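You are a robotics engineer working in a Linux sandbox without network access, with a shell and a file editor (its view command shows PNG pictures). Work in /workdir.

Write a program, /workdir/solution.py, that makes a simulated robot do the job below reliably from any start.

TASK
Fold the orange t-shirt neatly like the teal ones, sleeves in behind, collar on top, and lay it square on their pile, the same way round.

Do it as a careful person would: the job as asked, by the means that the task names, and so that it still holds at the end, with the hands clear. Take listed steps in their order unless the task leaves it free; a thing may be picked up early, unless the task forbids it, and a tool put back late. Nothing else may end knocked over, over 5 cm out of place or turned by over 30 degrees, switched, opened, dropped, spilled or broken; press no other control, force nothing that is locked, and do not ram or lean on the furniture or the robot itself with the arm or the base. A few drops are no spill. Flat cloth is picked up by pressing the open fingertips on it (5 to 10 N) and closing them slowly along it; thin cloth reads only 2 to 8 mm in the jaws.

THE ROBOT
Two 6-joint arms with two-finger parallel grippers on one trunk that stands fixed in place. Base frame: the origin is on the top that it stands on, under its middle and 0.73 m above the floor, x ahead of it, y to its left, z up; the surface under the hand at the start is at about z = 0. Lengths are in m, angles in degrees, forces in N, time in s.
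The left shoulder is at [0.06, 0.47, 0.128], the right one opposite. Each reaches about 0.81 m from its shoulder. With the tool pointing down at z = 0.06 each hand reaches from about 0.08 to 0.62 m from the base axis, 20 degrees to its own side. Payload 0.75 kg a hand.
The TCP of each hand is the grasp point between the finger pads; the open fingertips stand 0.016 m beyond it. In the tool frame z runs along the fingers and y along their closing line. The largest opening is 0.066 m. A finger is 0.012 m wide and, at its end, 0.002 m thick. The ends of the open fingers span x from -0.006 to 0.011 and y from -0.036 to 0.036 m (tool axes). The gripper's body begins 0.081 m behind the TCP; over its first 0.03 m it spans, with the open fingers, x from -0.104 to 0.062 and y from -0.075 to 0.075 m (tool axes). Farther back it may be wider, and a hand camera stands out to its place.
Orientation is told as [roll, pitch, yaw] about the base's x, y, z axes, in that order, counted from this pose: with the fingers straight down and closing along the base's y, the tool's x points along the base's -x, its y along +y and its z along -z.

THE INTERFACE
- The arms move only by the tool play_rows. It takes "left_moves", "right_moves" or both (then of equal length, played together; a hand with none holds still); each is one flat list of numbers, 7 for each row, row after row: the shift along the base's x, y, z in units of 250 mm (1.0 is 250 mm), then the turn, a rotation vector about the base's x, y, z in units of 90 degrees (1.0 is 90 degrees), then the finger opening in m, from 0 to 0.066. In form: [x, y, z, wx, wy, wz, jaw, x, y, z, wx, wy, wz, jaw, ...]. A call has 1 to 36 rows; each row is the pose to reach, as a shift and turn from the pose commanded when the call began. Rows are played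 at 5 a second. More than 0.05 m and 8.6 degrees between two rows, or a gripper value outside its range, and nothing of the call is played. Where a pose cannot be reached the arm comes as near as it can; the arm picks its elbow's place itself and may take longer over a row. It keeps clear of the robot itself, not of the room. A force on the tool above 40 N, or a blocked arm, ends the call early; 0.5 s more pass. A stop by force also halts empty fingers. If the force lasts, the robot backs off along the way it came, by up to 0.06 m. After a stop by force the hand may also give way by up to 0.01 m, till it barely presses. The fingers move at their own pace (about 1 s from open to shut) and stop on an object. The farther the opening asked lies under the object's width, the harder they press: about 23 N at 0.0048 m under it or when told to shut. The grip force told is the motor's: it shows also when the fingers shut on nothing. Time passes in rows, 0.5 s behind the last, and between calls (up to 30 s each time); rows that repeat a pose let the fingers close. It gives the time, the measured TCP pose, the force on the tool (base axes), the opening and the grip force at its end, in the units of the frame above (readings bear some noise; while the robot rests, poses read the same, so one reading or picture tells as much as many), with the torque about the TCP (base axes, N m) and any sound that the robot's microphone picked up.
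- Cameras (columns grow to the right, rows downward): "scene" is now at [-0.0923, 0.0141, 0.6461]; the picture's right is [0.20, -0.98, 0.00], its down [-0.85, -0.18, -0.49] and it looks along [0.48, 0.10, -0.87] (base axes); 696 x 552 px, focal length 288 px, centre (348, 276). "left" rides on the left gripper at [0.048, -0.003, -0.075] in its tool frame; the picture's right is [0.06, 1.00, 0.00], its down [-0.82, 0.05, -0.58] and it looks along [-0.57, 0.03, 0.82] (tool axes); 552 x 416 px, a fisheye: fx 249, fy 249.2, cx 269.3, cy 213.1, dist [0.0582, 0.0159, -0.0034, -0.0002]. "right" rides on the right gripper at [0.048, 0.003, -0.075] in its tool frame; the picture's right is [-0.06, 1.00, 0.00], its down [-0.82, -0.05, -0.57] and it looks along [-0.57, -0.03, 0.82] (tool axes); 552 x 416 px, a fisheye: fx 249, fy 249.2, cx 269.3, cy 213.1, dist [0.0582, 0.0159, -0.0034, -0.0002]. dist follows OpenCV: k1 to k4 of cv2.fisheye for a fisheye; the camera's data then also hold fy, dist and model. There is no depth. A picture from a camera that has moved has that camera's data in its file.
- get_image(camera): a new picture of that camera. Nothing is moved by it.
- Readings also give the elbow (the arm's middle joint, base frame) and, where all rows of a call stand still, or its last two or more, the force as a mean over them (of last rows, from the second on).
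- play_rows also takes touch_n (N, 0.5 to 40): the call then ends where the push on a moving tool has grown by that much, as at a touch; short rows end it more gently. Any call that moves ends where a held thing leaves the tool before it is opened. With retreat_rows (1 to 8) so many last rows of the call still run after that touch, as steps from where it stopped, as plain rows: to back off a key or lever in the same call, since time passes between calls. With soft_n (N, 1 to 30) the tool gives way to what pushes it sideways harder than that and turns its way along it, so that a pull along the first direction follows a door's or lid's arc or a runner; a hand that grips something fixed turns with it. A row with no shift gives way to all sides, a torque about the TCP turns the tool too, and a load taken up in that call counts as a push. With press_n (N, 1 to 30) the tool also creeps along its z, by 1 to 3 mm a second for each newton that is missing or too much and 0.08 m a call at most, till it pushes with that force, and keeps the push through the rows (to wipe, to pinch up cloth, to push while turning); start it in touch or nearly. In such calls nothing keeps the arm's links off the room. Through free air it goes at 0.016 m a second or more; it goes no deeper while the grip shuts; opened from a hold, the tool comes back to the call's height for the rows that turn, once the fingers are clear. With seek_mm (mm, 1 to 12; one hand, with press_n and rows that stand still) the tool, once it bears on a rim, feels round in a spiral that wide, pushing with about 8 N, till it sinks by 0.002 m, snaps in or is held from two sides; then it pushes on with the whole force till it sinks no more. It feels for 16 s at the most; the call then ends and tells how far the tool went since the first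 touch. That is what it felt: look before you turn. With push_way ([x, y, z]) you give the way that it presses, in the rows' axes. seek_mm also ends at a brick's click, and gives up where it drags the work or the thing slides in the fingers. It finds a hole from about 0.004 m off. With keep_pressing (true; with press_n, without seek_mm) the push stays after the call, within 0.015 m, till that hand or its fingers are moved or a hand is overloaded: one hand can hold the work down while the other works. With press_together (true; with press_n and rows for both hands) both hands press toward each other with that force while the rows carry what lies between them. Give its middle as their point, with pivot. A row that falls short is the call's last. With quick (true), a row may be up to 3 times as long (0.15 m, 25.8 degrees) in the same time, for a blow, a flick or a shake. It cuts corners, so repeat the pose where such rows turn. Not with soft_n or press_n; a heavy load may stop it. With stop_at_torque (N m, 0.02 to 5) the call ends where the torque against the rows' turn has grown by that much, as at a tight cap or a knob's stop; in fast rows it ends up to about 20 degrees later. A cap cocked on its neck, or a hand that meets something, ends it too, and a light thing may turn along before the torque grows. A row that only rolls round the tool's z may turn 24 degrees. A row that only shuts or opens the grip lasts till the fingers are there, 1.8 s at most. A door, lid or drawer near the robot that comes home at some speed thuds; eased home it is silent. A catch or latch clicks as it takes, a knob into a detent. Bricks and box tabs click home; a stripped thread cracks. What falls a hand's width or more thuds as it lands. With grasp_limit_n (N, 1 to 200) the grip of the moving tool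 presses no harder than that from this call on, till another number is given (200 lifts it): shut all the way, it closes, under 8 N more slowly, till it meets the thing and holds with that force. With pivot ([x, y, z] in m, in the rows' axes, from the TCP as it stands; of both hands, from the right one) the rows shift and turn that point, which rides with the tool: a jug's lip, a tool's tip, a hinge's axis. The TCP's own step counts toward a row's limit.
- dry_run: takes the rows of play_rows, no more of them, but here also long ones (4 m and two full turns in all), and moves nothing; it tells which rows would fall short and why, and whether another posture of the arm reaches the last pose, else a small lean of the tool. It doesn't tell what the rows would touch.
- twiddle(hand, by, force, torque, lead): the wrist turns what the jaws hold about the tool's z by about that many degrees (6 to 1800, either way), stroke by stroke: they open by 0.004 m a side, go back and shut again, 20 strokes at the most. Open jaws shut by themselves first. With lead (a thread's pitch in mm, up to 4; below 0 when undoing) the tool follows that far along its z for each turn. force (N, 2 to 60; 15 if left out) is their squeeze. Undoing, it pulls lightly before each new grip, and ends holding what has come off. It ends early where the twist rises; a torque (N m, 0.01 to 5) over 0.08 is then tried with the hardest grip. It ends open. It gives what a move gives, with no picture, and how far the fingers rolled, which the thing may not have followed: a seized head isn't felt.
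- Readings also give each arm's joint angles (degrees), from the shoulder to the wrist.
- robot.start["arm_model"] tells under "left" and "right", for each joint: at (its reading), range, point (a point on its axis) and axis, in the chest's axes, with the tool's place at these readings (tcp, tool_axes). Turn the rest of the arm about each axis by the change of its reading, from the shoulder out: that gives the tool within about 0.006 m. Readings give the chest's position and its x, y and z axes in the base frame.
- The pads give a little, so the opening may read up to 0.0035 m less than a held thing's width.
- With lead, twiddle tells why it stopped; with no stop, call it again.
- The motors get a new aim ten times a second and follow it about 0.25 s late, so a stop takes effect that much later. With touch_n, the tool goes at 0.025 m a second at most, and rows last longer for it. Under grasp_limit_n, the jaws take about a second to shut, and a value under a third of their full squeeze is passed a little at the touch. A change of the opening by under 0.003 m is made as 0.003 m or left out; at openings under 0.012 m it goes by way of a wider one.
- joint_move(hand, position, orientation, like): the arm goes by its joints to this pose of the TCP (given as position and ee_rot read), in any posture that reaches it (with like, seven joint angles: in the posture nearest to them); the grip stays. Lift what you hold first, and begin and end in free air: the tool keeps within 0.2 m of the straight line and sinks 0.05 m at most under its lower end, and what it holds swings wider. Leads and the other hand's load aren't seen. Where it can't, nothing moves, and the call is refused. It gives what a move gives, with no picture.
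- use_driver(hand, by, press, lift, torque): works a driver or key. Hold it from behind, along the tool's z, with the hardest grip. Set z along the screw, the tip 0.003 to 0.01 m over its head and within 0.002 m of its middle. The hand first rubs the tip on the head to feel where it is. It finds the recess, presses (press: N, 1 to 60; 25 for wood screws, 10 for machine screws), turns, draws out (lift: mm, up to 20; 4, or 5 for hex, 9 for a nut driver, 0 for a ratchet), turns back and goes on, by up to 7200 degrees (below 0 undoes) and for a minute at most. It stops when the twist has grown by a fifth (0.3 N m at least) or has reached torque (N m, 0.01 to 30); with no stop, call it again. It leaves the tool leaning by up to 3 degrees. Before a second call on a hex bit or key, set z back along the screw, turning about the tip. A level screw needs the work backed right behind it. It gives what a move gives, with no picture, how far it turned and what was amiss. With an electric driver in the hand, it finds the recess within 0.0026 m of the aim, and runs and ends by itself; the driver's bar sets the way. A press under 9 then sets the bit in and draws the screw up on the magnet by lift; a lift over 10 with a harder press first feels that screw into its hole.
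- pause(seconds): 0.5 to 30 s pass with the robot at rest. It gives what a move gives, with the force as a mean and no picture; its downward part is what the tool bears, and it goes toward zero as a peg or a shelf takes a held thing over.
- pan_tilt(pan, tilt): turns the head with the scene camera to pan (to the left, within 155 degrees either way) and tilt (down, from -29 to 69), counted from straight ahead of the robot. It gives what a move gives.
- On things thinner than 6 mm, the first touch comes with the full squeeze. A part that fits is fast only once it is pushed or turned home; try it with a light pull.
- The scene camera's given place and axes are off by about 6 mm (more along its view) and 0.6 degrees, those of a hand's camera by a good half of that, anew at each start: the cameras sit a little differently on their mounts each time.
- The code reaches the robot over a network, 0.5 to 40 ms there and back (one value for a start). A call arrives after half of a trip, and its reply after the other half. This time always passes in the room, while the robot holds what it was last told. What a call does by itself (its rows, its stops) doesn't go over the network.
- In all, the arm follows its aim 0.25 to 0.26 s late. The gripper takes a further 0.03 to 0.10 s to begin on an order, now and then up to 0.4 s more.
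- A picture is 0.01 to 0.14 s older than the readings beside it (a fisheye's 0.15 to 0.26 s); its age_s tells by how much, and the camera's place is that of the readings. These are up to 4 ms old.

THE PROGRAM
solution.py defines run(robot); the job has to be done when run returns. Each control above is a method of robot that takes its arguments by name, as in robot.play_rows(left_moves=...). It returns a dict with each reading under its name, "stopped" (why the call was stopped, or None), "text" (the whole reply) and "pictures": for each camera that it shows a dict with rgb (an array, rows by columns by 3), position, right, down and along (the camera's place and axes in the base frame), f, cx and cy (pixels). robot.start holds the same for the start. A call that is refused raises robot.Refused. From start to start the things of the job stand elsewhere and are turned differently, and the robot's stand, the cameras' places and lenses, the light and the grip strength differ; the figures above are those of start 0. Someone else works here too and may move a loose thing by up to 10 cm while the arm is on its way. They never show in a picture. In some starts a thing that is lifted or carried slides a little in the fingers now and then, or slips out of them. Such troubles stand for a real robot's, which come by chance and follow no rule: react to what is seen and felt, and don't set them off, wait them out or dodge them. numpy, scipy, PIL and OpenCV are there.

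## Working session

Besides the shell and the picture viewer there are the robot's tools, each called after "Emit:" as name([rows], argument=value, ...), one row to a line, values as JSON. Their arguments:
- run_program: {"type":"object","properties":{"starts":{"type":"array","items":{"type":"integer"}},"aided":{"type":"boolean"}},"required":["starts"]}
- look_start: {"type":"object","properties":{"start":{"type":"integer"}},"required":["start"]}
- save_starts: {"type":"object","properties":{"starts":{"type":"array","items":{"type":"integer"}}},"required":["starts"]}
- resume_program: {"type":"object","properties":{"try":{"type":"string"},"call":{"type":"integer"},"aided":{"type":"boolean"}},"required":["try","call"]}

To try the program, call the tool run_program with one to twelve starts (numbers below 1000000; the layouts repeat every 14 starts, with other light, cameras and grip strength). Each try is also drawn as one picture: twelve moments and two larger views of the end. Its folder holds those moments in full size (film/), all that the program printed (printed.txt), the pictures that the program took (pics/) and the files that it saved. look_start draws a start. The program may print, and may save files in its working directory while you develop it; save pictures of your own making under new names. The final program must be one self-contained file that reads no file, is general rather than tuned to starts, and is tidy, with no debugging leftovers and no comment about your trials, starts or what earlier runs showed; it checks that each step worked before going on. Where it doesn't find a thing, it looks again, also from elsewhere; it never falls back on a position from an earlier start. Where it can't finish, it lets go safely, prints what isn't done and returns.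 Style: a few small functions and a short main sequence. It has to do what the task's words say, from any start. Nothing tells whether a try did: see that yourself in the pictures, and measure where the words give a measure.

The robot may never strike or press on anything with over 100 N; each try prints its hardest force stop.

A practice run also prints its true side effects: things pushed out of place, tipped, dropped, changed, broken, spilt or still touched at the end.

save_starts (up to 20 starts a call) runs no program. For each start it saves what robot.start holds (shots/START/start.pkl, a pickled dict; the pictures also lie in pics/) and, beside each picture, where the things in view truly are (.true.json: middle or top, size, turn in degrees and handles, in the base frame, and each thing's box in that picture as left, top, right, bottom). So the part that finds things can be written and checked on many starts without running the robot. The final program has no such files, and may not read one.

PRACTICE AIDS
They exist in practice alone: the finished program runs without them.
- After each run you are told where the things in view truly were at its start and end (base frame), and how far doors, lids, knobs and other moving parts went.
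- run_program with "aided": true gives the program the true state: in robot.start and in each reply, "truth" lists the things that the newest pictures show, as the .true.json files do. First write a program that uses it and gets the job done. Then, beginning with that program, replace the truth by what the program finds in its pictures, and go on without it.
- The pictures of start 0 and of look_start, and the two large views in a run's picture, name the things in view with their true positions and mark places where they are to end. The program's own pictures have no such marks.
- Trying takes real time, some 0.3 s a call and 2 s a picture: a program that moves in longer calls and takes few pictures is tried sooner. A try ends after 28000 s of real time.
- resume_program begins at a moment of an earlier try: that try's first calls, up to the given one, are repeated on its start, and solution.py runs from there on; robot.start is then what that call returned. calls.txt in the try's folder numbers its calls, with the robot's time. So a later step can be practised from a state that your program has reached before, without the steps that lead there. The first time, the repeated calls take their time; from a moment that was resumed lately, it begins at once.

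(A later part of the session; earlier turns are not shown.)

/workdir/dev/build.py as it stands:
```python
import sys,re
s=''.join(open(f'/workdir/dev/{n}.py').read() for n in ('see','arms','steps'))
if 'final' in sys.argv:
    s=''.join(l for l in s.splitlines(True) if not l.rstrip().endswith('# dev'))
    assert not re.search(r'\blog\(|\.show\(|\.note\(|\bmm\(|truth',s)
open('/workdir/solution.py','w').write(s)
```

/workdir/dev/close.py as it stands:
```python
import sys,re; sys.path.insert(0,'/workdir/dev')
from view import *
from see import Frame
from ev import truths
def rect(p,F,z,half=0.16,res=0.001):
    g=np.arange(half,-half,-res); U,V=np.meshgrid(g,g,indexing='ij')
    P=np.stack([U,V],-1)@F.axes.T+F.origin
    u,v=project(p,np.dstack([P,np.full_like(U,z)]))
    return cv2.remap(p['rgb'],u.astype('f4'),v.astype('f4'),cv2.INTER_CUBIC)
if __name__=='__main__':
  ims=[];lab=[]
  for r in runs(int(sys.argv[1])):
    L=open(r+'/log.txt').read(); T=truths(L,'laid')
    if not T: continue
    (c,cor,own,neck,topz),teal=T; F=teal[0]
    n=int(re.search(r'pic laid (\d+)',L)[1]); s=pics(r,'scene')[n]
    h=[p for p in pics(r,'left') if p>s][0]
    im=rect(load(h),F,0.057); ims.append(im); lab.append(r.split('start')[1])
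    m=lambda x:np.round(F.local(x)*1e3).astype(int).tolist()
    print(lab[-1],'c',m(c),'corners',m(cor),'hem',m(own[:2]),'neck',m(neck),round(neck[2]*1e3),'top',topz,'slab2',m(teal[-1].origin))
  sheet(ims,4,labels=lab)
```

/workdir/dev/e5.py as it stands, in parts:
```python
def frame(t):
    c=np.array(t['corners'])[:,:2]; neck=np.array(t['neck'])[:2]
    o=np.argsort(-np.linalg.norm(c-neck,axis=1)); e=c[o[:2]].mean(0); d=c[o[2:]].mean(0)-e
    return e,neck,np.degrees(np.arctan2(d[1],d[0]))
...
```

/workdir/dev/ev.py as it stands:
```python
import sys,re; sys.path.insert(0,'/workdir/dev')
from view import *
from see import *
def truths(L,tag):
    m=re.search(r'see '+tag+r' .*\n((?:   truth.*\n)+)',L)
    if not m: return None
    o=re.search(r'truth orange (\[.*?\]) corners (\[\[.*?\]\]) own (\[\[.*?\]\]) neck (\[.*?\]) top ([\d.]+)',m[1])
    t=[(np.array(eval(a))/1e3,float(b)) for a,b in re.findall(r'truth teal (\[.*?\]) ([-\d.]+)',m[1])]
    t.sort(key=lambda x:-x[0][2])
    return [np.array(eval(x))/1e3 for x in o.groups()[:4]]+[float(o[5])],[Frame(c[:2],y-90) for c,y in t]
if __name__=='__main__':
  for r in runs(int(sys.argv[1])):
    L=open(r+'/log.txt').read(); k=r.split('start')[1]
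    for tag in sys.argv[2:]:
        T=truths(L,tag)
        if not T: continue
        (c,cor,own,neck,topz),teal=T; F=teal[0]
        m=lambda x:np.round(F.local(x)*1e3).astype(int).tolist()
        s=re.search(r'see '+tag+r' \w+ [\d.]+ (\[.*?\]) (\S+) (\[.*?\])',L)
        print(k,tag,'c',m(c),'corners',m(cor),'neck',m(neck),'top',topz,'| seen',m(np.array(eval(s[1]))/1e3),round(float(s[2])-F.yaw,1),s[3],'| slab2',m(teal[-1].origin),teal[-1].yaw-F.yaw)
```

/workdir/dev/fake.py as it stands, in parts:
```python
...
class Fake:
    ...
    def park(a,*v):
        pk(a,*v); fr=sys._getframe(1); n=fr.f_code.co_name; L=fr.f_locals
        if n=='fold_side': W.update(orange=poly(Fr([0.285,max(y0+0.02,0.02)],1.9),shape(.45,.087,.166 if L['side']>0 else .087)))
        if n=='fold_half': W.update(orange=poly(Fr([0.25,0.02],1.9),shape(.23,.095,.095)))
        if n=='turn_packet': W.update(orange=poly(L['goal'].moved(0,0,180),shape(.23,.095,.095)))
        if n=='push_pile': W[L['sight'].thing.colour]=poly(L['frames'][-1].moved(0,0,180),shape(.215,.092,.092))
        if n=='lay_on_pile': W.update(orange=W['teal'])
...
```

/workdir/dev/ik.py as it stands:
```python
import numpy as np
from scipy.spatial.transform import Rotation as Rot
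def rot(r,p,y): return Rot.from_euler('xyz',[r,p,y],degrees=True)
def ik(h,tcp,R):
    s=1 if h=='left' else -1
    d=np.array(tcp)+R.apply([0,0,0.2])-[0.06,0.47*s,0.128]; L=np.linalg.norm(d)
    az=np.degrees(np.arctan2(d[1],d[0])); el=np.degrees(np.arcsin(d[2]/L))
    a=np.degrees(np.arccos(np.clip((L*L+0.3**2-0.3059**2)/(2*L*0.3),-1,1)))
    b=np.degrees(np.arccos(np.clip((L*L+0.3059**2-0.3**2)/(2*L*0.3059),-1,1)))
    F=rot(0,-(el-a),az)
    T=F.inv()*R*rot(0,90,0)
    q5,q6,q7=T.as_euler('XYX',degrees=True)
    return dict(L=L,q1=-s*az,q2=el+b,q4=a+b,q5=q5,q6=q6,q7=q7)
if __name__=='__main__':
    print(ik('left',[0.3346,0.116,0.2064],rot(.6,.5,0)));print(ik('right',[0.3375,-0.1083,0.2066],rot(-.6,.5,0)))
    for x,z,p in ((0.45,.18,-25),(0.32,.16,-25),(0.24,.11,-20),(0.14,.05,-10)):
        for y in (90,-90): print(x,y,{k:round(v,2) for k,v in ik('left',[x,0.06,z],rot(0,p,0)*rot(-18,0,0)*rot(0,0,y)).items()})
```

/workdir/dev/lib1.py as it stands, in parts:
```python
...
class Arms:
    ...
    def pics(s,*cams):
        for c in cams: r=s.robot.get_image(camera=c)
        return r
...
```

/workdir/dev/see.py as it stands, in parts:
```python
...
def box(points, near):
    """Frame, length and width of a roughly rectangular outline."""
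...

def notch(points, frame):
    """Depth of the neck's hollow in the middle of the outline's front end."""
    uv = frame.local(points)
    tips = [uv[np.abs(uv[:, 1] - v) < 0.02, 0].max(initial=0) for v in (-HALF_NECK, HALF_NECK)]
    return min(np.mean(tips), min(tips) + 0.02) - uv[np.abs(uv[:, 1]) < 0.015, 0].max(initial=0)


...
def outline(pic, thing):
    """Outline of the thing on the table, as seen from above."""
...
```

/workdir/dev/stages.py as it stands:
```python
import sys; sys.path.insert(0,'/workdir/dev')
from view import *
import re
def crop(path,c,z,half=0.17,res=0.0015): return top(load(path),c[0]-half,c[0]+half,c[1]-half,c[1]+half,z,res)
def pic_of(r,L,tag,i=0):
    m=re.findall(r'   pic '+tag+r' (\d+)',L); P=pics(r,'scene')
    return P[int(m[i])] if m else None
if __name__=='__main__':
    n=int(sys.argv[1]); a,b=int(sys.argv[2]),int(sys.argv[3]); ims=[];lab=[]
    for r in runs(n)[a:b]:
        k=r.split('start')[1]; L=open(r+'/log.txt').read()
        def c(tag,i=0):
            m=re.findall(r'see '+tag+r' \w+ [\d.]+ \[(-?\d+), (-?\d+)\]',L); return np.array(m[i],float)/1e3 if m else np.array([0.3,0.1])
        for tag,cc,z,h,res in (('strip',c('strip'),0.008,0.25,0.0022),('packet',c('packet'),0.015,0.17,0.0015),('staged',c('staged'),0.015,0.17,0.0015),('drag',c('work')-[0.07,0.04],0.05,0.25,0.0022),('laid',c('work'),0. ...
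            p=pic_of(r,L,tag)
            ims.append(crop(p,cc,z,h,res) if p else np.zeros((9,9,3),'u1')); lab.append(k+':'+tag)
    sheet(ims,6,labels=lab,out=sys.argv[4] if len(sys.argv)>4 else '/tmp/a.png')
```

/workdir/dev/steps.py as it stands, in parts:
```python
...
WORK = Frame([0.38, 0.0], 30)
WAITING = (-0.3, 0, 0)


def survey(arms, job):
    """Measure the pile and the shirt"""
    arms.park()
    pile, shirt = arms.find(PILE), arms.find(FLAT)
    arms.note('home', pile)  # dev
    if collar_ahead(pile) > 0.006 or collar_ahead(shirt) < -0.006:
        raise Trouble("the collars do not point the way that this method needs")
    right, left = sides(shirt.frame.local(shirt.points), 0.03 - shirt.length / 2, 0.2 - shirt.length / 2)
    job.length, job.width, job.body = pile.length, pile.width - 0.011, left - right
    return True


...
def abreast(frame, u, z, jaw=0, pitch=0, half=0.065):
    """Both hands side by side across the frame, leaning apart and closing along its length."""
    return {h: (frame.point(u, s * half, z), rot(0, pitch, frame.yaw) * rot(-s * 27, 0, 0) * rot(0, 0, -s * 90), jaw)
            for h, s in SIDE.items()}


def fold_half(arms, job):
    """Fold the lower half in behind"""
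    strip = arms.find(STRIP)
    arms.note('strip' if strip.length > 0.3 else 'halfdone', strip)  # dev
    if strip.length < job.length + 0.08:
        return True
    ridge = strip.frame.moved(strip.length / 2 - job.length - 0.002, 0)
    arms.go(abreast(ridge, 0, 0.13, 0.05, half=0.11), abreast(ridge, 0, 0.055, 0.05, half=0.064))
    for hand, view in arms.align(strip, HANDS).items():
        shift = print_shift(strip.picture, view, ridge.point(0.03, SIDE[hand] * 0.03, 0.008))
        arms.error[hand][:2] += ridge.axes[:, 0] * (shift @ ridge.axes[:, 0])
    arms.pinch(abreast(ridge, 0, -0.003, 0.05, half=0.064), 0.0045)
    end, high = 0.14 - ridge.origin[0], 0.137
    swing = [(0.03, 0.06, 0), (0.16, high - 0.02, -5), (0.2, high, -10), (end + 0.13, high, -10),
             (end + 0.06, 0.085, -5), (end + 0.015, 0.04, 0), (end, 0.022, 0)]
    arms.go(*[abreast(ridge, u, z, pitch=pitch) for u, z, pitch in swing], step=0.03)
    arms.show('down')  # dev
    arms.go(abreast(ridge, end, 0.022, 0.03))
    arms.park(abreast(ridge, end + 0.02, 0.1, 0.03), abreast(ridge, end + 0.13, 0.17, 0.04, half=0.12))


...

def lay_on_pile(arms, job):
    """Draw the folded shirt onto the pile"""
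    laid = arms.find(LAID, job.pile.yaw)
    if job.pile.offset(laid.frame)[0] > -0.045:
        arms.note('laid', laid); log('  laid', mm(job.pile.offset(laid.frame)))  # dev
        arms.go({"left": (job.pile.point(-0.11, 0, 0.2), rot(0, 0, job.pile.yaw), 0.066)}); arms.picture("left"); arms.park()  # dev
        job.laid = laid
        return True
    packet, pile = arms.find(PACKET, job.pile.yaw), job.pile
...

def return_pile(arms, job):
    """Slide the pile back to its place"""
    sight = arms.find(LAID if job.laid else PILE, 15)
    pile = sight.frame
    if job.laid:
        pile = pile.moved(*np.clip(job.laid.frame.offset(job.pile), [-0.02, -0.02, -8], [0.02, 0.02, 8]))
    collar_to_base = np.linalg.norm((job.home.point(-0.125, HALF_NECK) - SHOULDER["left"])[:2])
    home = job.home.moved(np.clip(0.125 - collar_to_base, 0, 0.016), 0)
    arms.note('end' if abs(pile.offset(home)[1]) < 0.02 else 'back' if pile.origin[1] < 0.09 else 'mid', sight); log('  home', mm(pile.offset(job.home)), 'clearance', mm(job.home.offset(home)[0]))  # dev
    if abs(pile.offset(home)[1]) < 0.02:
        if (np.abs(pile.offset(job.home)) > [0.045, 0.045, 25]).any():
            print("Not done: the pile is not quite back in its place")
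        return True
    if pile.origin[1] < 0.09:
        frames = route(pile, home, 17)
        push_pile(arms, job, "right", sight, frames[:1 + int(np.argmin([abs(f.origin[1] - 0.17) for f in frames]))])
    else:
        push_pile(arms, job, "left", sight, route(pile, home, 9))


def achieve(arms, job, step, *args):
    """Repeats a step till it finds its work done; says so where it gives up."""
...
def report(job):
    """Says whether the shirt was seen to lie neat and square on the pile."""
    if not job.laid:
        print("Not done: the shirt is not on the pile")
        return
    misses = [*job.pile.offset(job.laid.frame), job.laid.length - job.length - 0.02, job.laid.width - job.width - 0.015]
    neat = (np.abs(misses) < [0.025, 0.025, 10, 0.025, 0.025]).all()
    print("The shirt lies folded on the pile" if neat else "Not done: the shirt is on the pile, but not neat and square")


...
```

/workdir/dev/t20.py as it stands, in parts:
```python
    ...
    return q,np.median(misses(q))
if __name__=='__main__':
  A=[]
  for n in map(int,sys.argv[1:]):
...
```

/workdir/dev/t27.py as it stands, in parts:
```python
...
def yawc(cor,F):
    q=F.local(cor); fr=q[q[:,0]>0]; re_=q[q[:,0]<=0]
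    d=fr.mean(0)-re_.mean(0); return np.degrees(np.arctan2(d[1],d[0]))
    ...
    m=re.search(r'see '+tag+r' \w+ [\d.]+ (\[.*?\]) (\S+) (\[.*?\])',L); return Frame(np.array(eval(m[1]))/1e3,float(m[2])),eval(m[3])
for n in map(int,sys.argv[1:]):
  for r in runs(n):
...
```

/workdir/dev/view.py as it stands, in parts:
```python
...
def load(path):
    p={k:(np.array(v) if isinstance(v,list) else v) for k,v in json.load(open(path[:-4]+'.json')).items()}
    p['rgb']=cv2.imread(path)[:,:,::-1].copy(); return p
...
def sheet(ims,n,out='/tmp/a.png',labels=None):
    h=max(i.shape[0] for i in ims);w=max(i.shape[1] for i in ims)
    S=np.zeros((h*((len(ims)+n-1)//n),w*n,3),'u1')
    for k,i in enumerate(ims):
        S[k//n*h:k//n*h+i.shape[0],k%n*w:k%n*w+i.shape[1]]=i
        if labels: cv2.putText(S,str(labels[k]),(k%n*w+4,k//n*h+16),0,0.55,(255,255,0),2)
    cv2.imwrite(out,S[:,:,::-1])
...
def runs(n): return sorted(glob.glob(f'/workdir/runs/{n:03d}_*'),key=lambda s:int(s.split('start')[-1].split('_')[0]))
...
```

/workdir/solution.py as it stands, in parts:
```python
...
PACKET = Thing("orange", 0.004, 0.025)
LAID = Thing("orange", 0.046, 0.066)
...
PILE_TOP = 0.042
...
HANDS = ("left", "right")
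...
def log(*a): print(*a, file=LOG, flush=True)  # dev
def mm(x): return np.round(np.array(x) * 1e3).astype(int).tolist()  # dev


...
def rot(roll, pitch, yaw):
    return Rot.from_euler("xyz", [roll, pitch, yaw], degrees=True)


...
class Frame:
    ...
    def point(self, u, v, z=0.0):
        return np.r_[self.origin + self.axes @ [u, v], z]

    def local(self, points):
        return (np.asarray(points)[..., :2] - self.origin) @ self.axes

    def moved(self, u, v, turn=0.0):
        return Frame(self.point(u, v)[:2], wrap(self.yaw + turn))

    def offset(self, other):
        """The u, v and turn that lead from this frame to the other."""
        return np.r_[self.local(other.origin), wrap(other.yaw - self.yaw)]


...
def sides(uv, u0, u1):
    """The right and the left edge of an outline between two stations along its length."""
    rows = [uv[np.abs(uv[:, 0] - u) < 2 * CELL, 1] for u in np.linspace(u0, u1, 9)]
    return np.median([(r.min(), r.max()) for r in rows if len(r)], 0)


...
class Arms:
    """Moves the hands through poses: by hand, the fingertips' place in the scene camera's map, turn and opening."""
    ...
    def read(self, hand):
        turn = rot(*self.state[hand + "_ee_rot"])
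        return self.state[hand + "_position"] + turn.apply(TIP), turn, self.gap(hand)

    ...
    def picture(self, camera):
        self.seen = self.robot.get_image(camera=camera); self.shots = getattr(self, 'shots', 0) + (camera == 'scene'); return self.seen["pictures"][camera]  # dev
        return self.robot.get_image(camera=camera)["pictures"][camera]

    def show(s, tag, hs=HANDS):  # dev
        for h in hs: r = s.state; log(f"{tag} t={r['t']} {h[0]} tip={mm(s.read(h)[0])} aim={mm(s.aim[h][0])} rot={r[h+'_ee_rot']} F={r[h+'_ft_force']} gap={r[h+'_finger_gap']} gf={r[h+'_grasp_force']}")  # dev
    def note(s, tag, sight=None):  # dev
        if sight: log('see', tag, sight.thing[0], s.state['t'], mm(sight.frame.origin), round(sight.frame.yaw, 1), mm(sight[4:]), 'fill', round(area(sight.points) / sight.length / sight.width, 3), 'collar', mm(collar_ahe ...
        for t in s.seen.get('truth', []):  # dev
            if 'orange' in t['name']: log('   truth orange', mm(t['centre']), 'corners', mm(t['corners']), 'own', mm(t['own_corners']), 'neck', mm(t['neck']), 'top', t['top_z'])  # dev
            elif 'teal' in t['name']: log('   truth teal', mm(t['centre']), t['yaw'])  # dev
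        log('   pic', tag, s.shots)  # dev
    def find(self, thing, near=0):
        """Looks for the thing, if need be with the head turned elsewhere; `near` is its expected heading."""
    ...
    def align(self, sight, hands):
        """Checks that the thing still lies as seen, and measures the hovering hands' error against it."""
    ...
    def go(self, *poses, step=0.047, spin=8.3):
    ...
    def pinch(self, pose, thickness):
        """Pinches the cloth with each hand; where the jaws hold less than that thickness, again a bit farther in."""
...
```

```bash
cd /workdir && for n in see arms steps; do cp dev/$n.py dev/${n}_020.py; done && python3 - <<'EOF'
def sub(path, old, new):
    s=open(path).read(); assert s.count(old)==1,(path,old,s.count(old)); open(path,'w').write(s.replace(old,new))
P='dev/steps.py'
sub(P,'pile.width - 0.011','pile.width - 0.005')
sub(P,'strip.length / 2 - job.length - 0.002','strip.length / 2 - job.length - 0.005')
s=open(P).read()
a=s.index('def lay_on_pile'); b=s.index('def return_pile')
s=s[:a]+'''def pinch_fold(arms, packet, floor):
    """Takes the folded shirt by its fold with both hands; gives the frame of that grip."""
    uv = packet.frame.local(packet.points)
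    edge = np.mean([uv[np.abs(uv[:, 1] - v) < 0.008, 0].max(initial=0.08) for v in (GRIP, -GRIP)]) - 0.002
    fold = packet.frame.moved(edge, sides(uv, edge - 0.055, edge - 0.02).mean())
    arms.go(abreast(fold, 0, 0.15, 0.066, half=0.11), abreast(fold, 0, floor + 0.075, 0.066))
    arms.align(packet, HANDS)
    arms.pinch(abreast(fold, 0, floor + 0.002, 0.066, half=GRIP), 0.0045)
    return fold


def lay_on_pile(arms, job):
    """Draw the folded shirt onto the pile"""
    pile = job.pile
    laid = arms.find(LAID, pile.yaw)
    if pile.offset(laid.frame)[0] > -0.045:
        arms.note('laid', laid); log('  laid', mm(job.pile.offset(laid.frame)))  # dev
        arms.go({"left": (job.pile.point(-0.11, 0, 0.2), rot(0, 0, job.pile.yaw), 0.066)}); arms.picture("left"); arms.park()  # dev
        job.laid = laid
        return True
    packet = arms.find(PACKET, pile.yaw)
    arms.note('staged', packet)  # dev
    floor = PILE_TOP if pile.local(packet.points)[:, 0].max() > -0.08 else 0.0
    fold = pinch_fold(arms, laid if floor else packet, floor)

    def pose(frame, u, z, jaw=0):
        return abreast(frame, u, z, jaw, pitch=0 if frame is fold else 5, half=GRIP)

    high, low, grip = 0.115, PILE_TOP + 0.025, pile.moved(job.length / 2 - 0.035, -0.005)
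    ahead = [pose(grip, u, z) for u, z in ((-0.2, high), (-0.1, high), (-0.055, high), (-0.025, (high + low) / 2))
             if u > grip.local(fold.origin)[0] + 0.02]
    arms.go(pose(fold, -0.004, floor + 0.05), pose(fold, 0.01, floor + 0.08), *ahead, pose(grip, 0, low), step=0.025)
    arms.show('laid')  # dev
    for goal in (-0.009, 0.003):
        held = arms.find(LAID, pile.yaw); arms.note('held', held); log('  offset', mm(pile.offset(held.frame)))  # dev
        seen = np.clip(pile.offset(arms.find(LAID, pile.yaw).frame), [goal - 0.045, -0.025, -12], [goal, 0.015, 8])
        grip = pile.moved(goal, -0.006, -2).moved(*pile.moved(*seen).offset(grip))
        arms.go(pose(grip, 0, low), step=0.012)
    arms.go(pose(grip, 0, low - 0.005), pose(grip, 0, low - 0.005, 0.035))
    arms.park(pose(grip, 0.01, low + 0.055, 0.035), abreast(pile, 0, 0.19, 0.04, half=0.12))


'''+s[b:]
s=s.replace('WAITING = (-0.3, 0, 0)\n','WAITING = (-0.3, 0, 0)\nGRIP = 0.058\n')
s=s.replace('''    if abs(pile.offset(home)[1]) < 0.02:
        if (np''','''    if abs(pile.offset(home)[1]) < 0.02 or np.hypot(*pile.offset(job.home)[:2]) < 0.033:
        if (np''').replace("arms.note('end' if abs(pile.offset(home)[1]) < 0.02 else","arms.note('end' if abs(pile.offset(home)[1]) < 0.02 or np.hypot(*pile.offset(job.home)[:2]) < 0.033 else")
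open(P,'w').write(s)
EOF
python3 dev/build.py; python3 dev/fake.py 0 1 2 4 2>&1 | tail -12; python3 dev/build.py; cat >> solution.py <<'EOF'


def run(robot):
    arms = Arms(robot)
    job = SimpleNamespace(pile=WORK, heading=180, home=None, laid=None, length=0.211, width=0.17)
    achieve(arms, job, fetch_pile)
    achieve(arms, job, lay_on_pile)
EOF
for k in 87 95; do grep -m1 "see staged" runs/020_start$k/log.txt; t=$(grep -m1 "see staged" runs/020_start$k/log.txt | cut -d' ' -f4); grep " $t s" runs/020_start$k/calls.txt; done
```

```text
The shirt lies folded on the pile
1 128
  t 81.8 ['achieve', 'lay_on_pile', 'pinch_fold', 'pinch', 'press'] {'hands': (5, np.float64(0.019))}
  t 83.5 ['achieve', 'lay_on_pile', 'pinch_fold', 'pinch'] {'hands': (11, np.float64(0.019))}
  t 86.4 ['achieve', 'lay_on_pile'] {'hands': (13, np.float64(0.019))}
The shirt lies folded on the pile
2 128
  t 82.4 ['achieve', 'lay_on_pile', 'pinch_fold', 'pinch', 'press'] {'hands': (5, np.float64(0.019))}
  t 84.1 ['achieve', 'lay_on_pile', 'pinch_fold', 'pinch'] {'hands': (11, np.float64(0.019))}
  t 87.0 ['achieve', 'lay_on_pile'] {'hands': (13, np.float64(0.019))}
The shirt lies folded on the pile
4 127
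see staged orange 98.3 [133, -150] 32.5 [222, 170] fill 0.927 collar -11
58 98.3 s play_rows
59 98.3 s get_image
60 98.3 s get_image
see staged orange 104.0 [96, -154] 24.2 [224, 167] fill 0.944 collar -9
64 104.0 s play_rows
65 104.0 s get_image
```

Emit:
resume_program(try="020_start87", call=58, aided=true)

```text
start 87: the program ran to its end; ended at 127 s after 25 calls; force stops 0; side effects: crew pile was pushed out of place; picture: runs/021_start87/film.png
truly, at the start (base frame, m): orange t-shirt middle [0.291, 0.0, 0.002], its own corners (two of the hem, then the upper outer ends) [[0.054, 0.159, 0.002], [0.065, -0.174, 0.002], [0.415, -0.248, 0.003], [0.397, 0.256, 0.003]], the middle of its top edge [0.494, 0.007, 0.002], 100% lying open; folded teal t-shirt middle [0.388, 0.432, 0.031], turned 97.0 degrees; folded teal t-shirt middle [0.388, 0.424, 0.01], turned 94.0 degrees
truly, at the end (base frame, m): orange t-shirt middle [0.392, 0.01, 0.053], its own corners (two of the hem, then the upper outer ends) [[0.325, -0.061, 0.052], [0.302, -0.039, 0.052], [0.375, -0.016, 0.062], [0.395, -0.023, 0.063]], the middle of its top edge [0.304, -0.055, 0.05], 26% lying open; folded teal t-shirt middle [0.377, 0.01, 0.031], turned 121.0 degrees; folded teal t-shirt middle [0.377, 0.021, 0.01], turned 121.0 degrees
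```

Emit:
resume_program(try="020_start95", call=64, aided=true)

```text
start 95: the program ran to its end; ended at 133 s after 25 calls; force stops 0; side effects: crew pile was pushed out of place; picture: runs/022_start95/film.png
truly, at the start (base frame, m): orange t-shirt middle [0.291, 0.0, 0.002], its own corners (two of the hem, then the upper outer ends) [[0.054, 0.159, 0.002], [0.065, -0.174, 0.002], [0.415, -0.248, 0.003], [0.397, 0.256, 0.003]], the middle of its top edge [0.494, 0.007, 0.002], 100% lying open; folded teal t-shirt middle [0.365, 0.432, 0.031], turned 73.0 degrees; folded teal t-shirt middle [0.366, 0.427, 0.01], turned 70.0 degrees
truly, at the end (base frame, m): orange t-shirt middle [0.396, -0.027, 0.053], its own corners (two of the hem, then the upper outer ends) [[0.317, -0.082, 0.052], [0.303, -0.055, 0.055], [0.384, -0.096, 0.051], [0.338, 0.024, 0.056]], the middle of its top edge [0.301, -0.083, 0.05], 26% lying open; folded teal t-shirt middle [0.383, -0.025, 0.031], turned 116.0 degrees; folded teal t-shirt middle [0.384, -0.013, 0.01], turned 116.0 degrees
```

```bash
cd /workdir && grep -h "offset\|^  laid\|^laid" runs/02[12]_*/log.txt | cut -c1-130; python3 dev/close.py 21; cp /tmp/a.png /tmp/b.png; python3 dev/close.py 22; python3 -c "
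import cv2,numpy as np
cv2.imwrite('/tmp/a.png',np.hstack([cv2.imread('/tmp/b.png')[:,:320],cv2.imread('/tmp/a.png')[:,:320]]))"; python3 dev/t27.py 21 22 2>&1 | head -3
```

```text
laid t=114.0 l tip=[394, 95, 85] aim=[395, 93, 67] rot=[-7.2, -28.6, -54.5] F=[0.8, -1.2, 4.3] gap=0.007 gf=5.9
laid t=114.0 r tip=[469, -7, 62] aim=[474, -8, 67] rot=[-5.4, -30.1, 125.4] F=[-12.3, -8.3, -0.2] gap=0.007 gf=6.0
  offset [-25, -5, -3060]
  offset [-10, -5, -1387]
  laid [1, -7, 4252]
laid t=120.1 l tip=[400, 62, 74] aim=[403, 61, 67] rot=[-6.7, -27.3, -60.6] F=[-2.3, 1.5, 0.8] gap=0.007 gf=26.7
laid t=120.1 r tip=[466, -54, 62] aim=[471, -52, 67] rot=[6.7, -26.9, 114.1] F=[-13.4, -8.0, -0.9] gap=0.0059 gf=21.6
  offset [-34, -1, 480]
  offset [-7, -7, 284]
  laid [-1, -9, -326]
Traceback (most recent call last):
  File "/workdir/dev/t27.py", line 16, in <module>
    cs=truths(L,'staged')[0]; ce,te=truths(L,'end')Traceback (most recent call last):
  File "/workdir/dev/close.py", line 16, in <module>
    n=int(re.search(r'pic laid (\d+)',L)[1]); s=pics(r,'scene')[n]
                                                ~~~~~~~~~~~~~~~^^^
IndexError: list index out of range
Traceback (most recent call last):
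  File "/workdir/dev/close.py", line 16, in <module>
    n=int(re.search(r'pic laid (\d+)',L)[1]); s=pics(r,'scene')[n]
                                                ~~~~~~~~~~~~~~~^^^
IndexError: list index out of range
```

View /tmp/a.png

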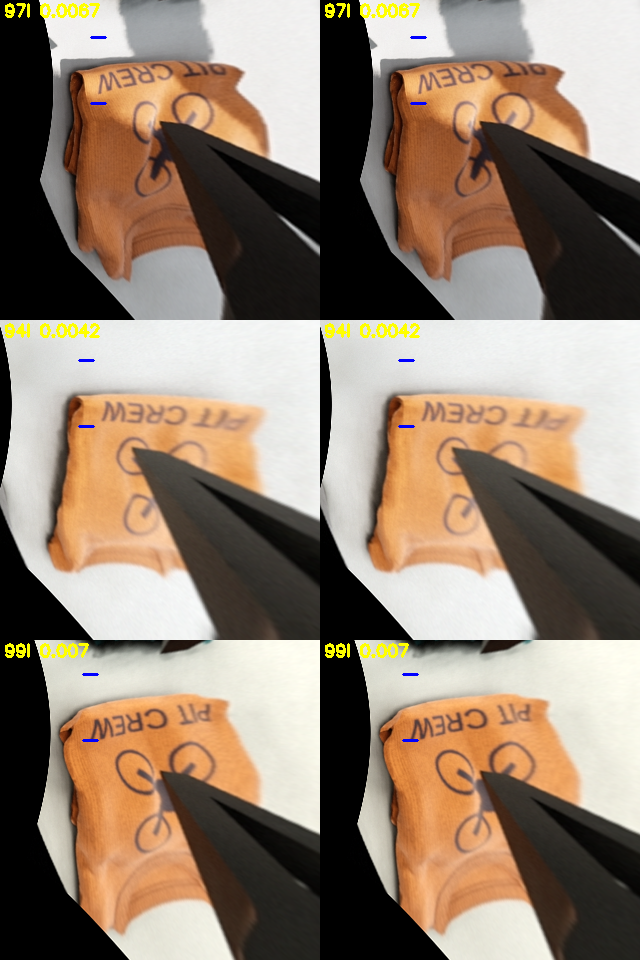

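```bash
cd /workdir && cat > dev/t29.py <<'EOF'
import sys,re; sys.path.insert(0,'/workdir/dev')
from stages import *
from see import *
from close import rect
from ev import truths
ims=[];lab=[]
for n in sys.argv[1:]:
  for r in runs(int(n)):
    L=open(r+'/log.txt').read(); (c,cor,own,neck,topz),teal=truths(L,'laid'); F=teal[0]; S=pics(r,'scene')
    m=lambda x:np.round(F.local(x)*1e3).astype(int).tolist(); print(r[-2:],'c',m(c),m(cor),'neck',m(neck),topz)
    for f in (S[-5],S[-3],S[-1],pics(r,'left')[-1]):
        p=load(f); im=rect(p,F,0.055,0.18,0.0012); q=F.local(outline(p,LAID)) if 'scene' in f else []
        for u,v in q[::2]: cv2.circle(im,(int((0.18-v)/0.0012),int((0.18-u)/0.0012)),0,(0,0,255),-1)
        cv2.rectangle(im,(int((0.18-0.0945)/0.0012),int((0.18-0.1145)/0.0012)),(int((0.18+0.0945)/0.0012),int((0.18+0.1145)/0.0012)),(255,255,255),1)
        ims.append(im)
sheet(ims,4)
EOF
python3 dev/t29.py 21 22; grep -h "^laid" runs/020_*/log.txt | cut -d' ' -f3-15 | head -24
```

```text
87 c [13, -8] [[100, 89], [-94, 78], [-81, -105], [116, -79]] neck [-96, -18] 0.078
95 c [11, -7] [[106, 75], [-87, 84], [-96, -97], [111, -85]] neck [-99, -16] 0.072
l tip=[424, 108, 73] aim=[428, 107, 67] rot=[-6.9, -26.9, -53.5] F=[-1.8, 0.9, 1.2]
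r tip=[497, -1, 66] aim=[504, -1, 67] rot=[-14.4, -31.0, 132.1] F=[-13.7, -8.3, -0.9]
l tip=[408, 102, 77] aim=[412, 100, 67] rot=[-6.7, -27.1, -55.7] F=[0.6, -1.1, 2.7]
r tip=[488, -12, 68] aim=[492, -14, 67] rot=[-9.2, -31.1, 127.0] F=[0.5, 0.8, 2.5]
l tip=[412, 112, 74] aim=[414, 111, 67] rot=[-6.6, -26.9, -55.0] F=[-0.1, 0.2, 2.6]
r tip=[487, 10, 67] aim=[492, 13, 67] rot=[-13.6, -32.0, 130.5] F=[-12.0, -8.6, -1.1]
l tip=[421, 117, 70] aim=[429, 115, 67] rot=[-7.1, -26.5, -54.4] F=[-6.3, 5.4, -0.2]
r tip=[503, 2, 68] aim=[507, 4, 67] rot=[-16.2, -31.5, 131.7] F=[-10.8, -6.8, -0.4]
l tip=[426, 125, 70] aim=[431, 124, 67] rot=[-6.9, -26.8, -53.8] F=[-1.4, 2.2, 1.5]
r tip=[501, 5, 66] aim=[503, 6, 67] rot=[-16.3, -31.1, 132.5] F=[1.1, 1.3, 2.6]
l tip=[421, 107, 71] aim=[427, 103, 67] rot=[-7.0, -26.4, -56.3] F=[-4.2, 3.2, 0.2]
r tip=[493, 0, 65] aim=[499, 1, 67] rot=[-13.1, -32.0, 128.2] F=[-0.1, 1.9, 2.3]
l tip=[446, 100, 72] aim=[449, 99, 67] rot=[-6.9, -26.8, -53.1] F=[-3.2, 0.7, 0.7]
r tip=[515, -9, 68] aim=[521, -9, 67] rot=[-18.6, -30.4, 134.4] F=[-5.7, -2.9, 0.8]
l tip=[443, 147, 69] aim=[449, 144, 67] rot=[-6.9, -26.4, -53.5] F=[-4.9, 2.4, 0.7]
r tip=[504, 28, 68] aim=[509, 30, 67] rot=[-23.8, -31.8, 137.0] F=[-2.6, -2.3, 2.1]
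l tip=[418, 75, 71] aim=[424, 73, 67] rot=[-6.9, -26.6, -61.0] F=[-5.6, 3.4, 0.0]
r tip=[479, -39, 69] aim=[487, -37, 67] rot=[1.3, -29.5, 116.6] F=[-12.6, -7.5, -0.8]
l tip=[447, 100, 66] aim=[452, 99, 67] rot=[-6.9, -26.4, -57.4] F=[-5.4, 4.2, 0.2]
r tip=[505, -18, 65] aim=[510, -17, 67] rot=[-10.5, -31.1, 125.8] F=[-7.2, -5.6, -0.3]
l tip=[427, 110, 69] aim=[434, 107, 67] rot=[-6.9, -26.3, -55.3] F=[-5.9, 5.4, -0.2]
r tip=[501, 7, 67] aim=[506, 9, 67] rot=[-16.2, -31.6, 131.2] F=[-9.4, -6.9, 0.3]
l tip=[449, 81, 68] aim=[457, 80, 67] rot=[-6.8, -26.5, -61.4] F=[-6.3, 4.5, 0.0]
r tip=[497, -39, 67] aim=[503, -38, 67] rot=[-2.5, -30.4, 118.3] F=[-5.1, -3.1, 0.2]
```

View /tmp/a.png

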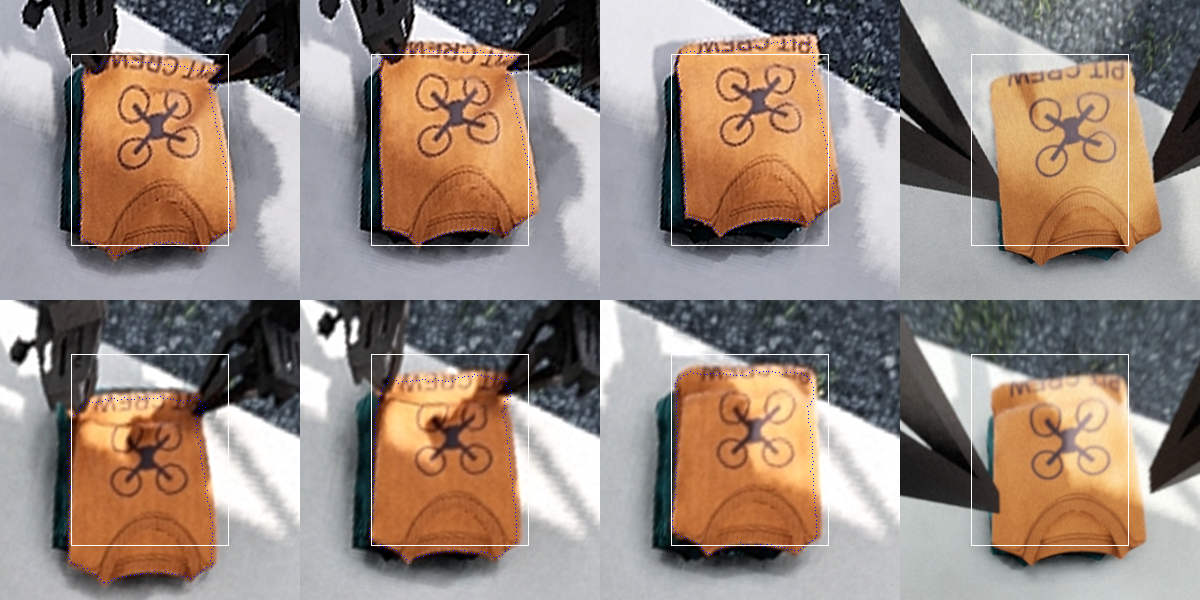

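```bash
cd /workdir && cat > dev/t30.py <<'EOF'
import sys,re; sys.path.insert(0,'/workdir/dev')
from stages import *
from see import *
from ev import truths
from t27 import yawc,seen
A=[]
for n in (18,20):
  for r in runs(n):
    L=open(r+'/log.txt').read(); T=truths(L,'laid')
    if not T: continue
    (c,cor,own,neck,topz),teal=T; G=teal[0]; W,_=seen(L,'work'); row=[yawc(cor,G),G.local(cor)[:,1].mean()*1e3,G.local(neck)[1]*1e3]
    for tag in ('held','laid'):
        pts=outline(load(pic_of(r,L,tag)),LAID); F,l,w=box(pts,W.yaw); uv=F.local(pts)
        a,b=sides(uv,-0.075,-0.035).mean(),sides(uv,0.025,0.065).mean()
        F2=F.moved(0,(a+b)/2,np.degrees((b-a)/0.1)); o=W.offset(F); o2=W.offset(F2)
        row+=[o[2],o2[2],o[1]*1e3,o2[1]*1e3]
    A.append(row); print(r[-7:],' '.join('%5.1f'%x for x in row))
A=np.array(A); np.set_printoptions(precision=1,suppress=True)
print('yaw',(A[:,[3,4,7,8]]-A[:,:1]).mean(0),(A[:,[3,4,7,8]]-A[:,:1]).std(0))
print('v',(A[:,[5,6,9,10]]-A[:,1:2]).mean(0),(A[:,[5,6,9,10]]-A[:,1:2]).std(0))
EOF
python3 dev/t30.py | tail -14
```

```text
            Wseen slab2  stg_u stg_v stgyaw stgtrue held  laid  true  seenG  end   cu    cv   ecu   ecv  len wid/workdir/dev/t27.py:22: RuntimeWarning: Mean of empty slice.
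  A=np.array(A); print('mean       ',' '.join('%5.1f'%x for x in A.mean(0))); print('std        ',' '.join('%5.1f'%x for x in A.std(0)))
numpy/_core/_methods.py:144: RuntimeWarning: invalid value encountered in scalar divide
  ret = ret.dtype.type(ret / rcount)
Traceback (most recent call last):
  File "/workdir/dev/t30.py", line 5, in <module>
    from t27 import yawc,seen
  File "/workdir/dev/t27.py", line 22, in <module>
    A=np.array(A); print('mean       ',' '.join('%5.1f'%x for x in A.mean(0))); print('std        ',' '.join('%5.1f'%x for x in A.std(0)))
                                                                   ~~~~~~^^^
TypeError: 'numpy.float64' object is not iterable
```

```bash
cd /workdir && python3 - <<'EOF'
s=open('dev/t27.py').read()
a=s.index('for n in map')
open('dev/t27.py','w').write(s[:a]+"if __name__=='__main__':\n"+''.join(' '+l for l in s[a:].splitlines(True)))
EOF
python3 dev/t30.py | tail -14
```

```text
start87   8.0  -3.6 -21.2   1.9   7.1  -6.2  -5.7   5.8   7.2  -5.3  -4.5
start89   4.6   4.2 -19.9   2.3   6.8   1.6   3.3   6.6   6.2   2.8   3.9
start90  -0.7   4.4   6.9  -2.2  -0.1   5.3   4.1  -1.1  -0.4   6.2   5.1
start91   6.5   0.7 -19.2   5.3   7.7  -2.9  -2.3   6.9   7.9  -2.6  -2.0
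start93   7.5   7.9  -6.9   1.5   4.6  11.3   9.5   5.0   4.2  10.7  10.0
start94   0.3   1.4   4.2  -4.3   0.7   4.9   5.3  -1.1   1.1   5.0   5.8
start95   9.6  -3.7 -30.6   6.0   7.6   1.2   1.2   8.6   8.9  -3.2  -2.9
start97  -0.7  14.1   2.6  -2.0   1.6  14.0  15.3  -0.7   0.3  14.1  14.8
start98  -1.9   4.7   9.5  -6.2  -4.8  10.6  10.6  -4.2  -3.8  11.5  11.9
start99   0.9  11.8   0.7  -0.2   0.1   5.5   5.6  -0.4  -0.2   5.5   5.6
tart100   7.3   3.6 -19.4   4.1   5.8  -1.8  -1.8   6.4   5.2  -1.0  -1.5
tart102   7.0   0.1  -9.5  -1.5   3.3   2.2   1.5   4.0   4.0   3.9   3.5
yaw [-2.4 -0.4 -0.5 -0.3] [2.2 1.6 1.3 1.5]
v [1.1 1.  1.5 1.3] [3.6 3.4 3.6 3.4]
```

```bash
cd /workdir && python3 - <<'EOF'
def sub(path, old, new):
    s=open(path).read(); assert s.count(old)==1,(path,old,s.count(old)); open(path,'w').write(s.replace(old,new))
sub('dev/see.py','def notch(','''def midline(sight):
    """The frame midway between the sides of a folded shirt, however its ends lie."""
    uv = sight.frame.local(sight.points)
    rear, front = sides(uv, -0.075, -0.035).mean(), sides(uv, 0.025, 0.065).mean()
    return sight.frame.moved(0, (rear + front) / 2, np.degrees((front - rear) / 0.1))


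def notch(''')
P='dev/steps.py'
sub(P,'''        seen = np.clip(pile.offset(arms.find(LAID, pile.yaw).frame), [goal - 0.045, -0.025, -12], [goal, 0.015, 8])
        grip = pile.moved(goal, -0.006, -2)''','''        seen = np.clip(pile.offset(midline(arms.find(LAID, pile.yaw))), [goal - 0.045, -0.025, -10], [goal, 0.015, 10])
        grip = pile.moved(goal, -0.005)''')
sub(P,"mm(pile.offset(held.frame))","mm(pile.offset(midline(held)))")
sub(P,"job.width - 0.015]","job.width - 0.012]")
EOF
python3 dev/build.py; python3 dev/fake.py 0 4 2>&1 | grep -v hands | tail -4
```

```text
The shirt lies folded on the pile
0 129
The shirt lies folded on the pile
4 127
```

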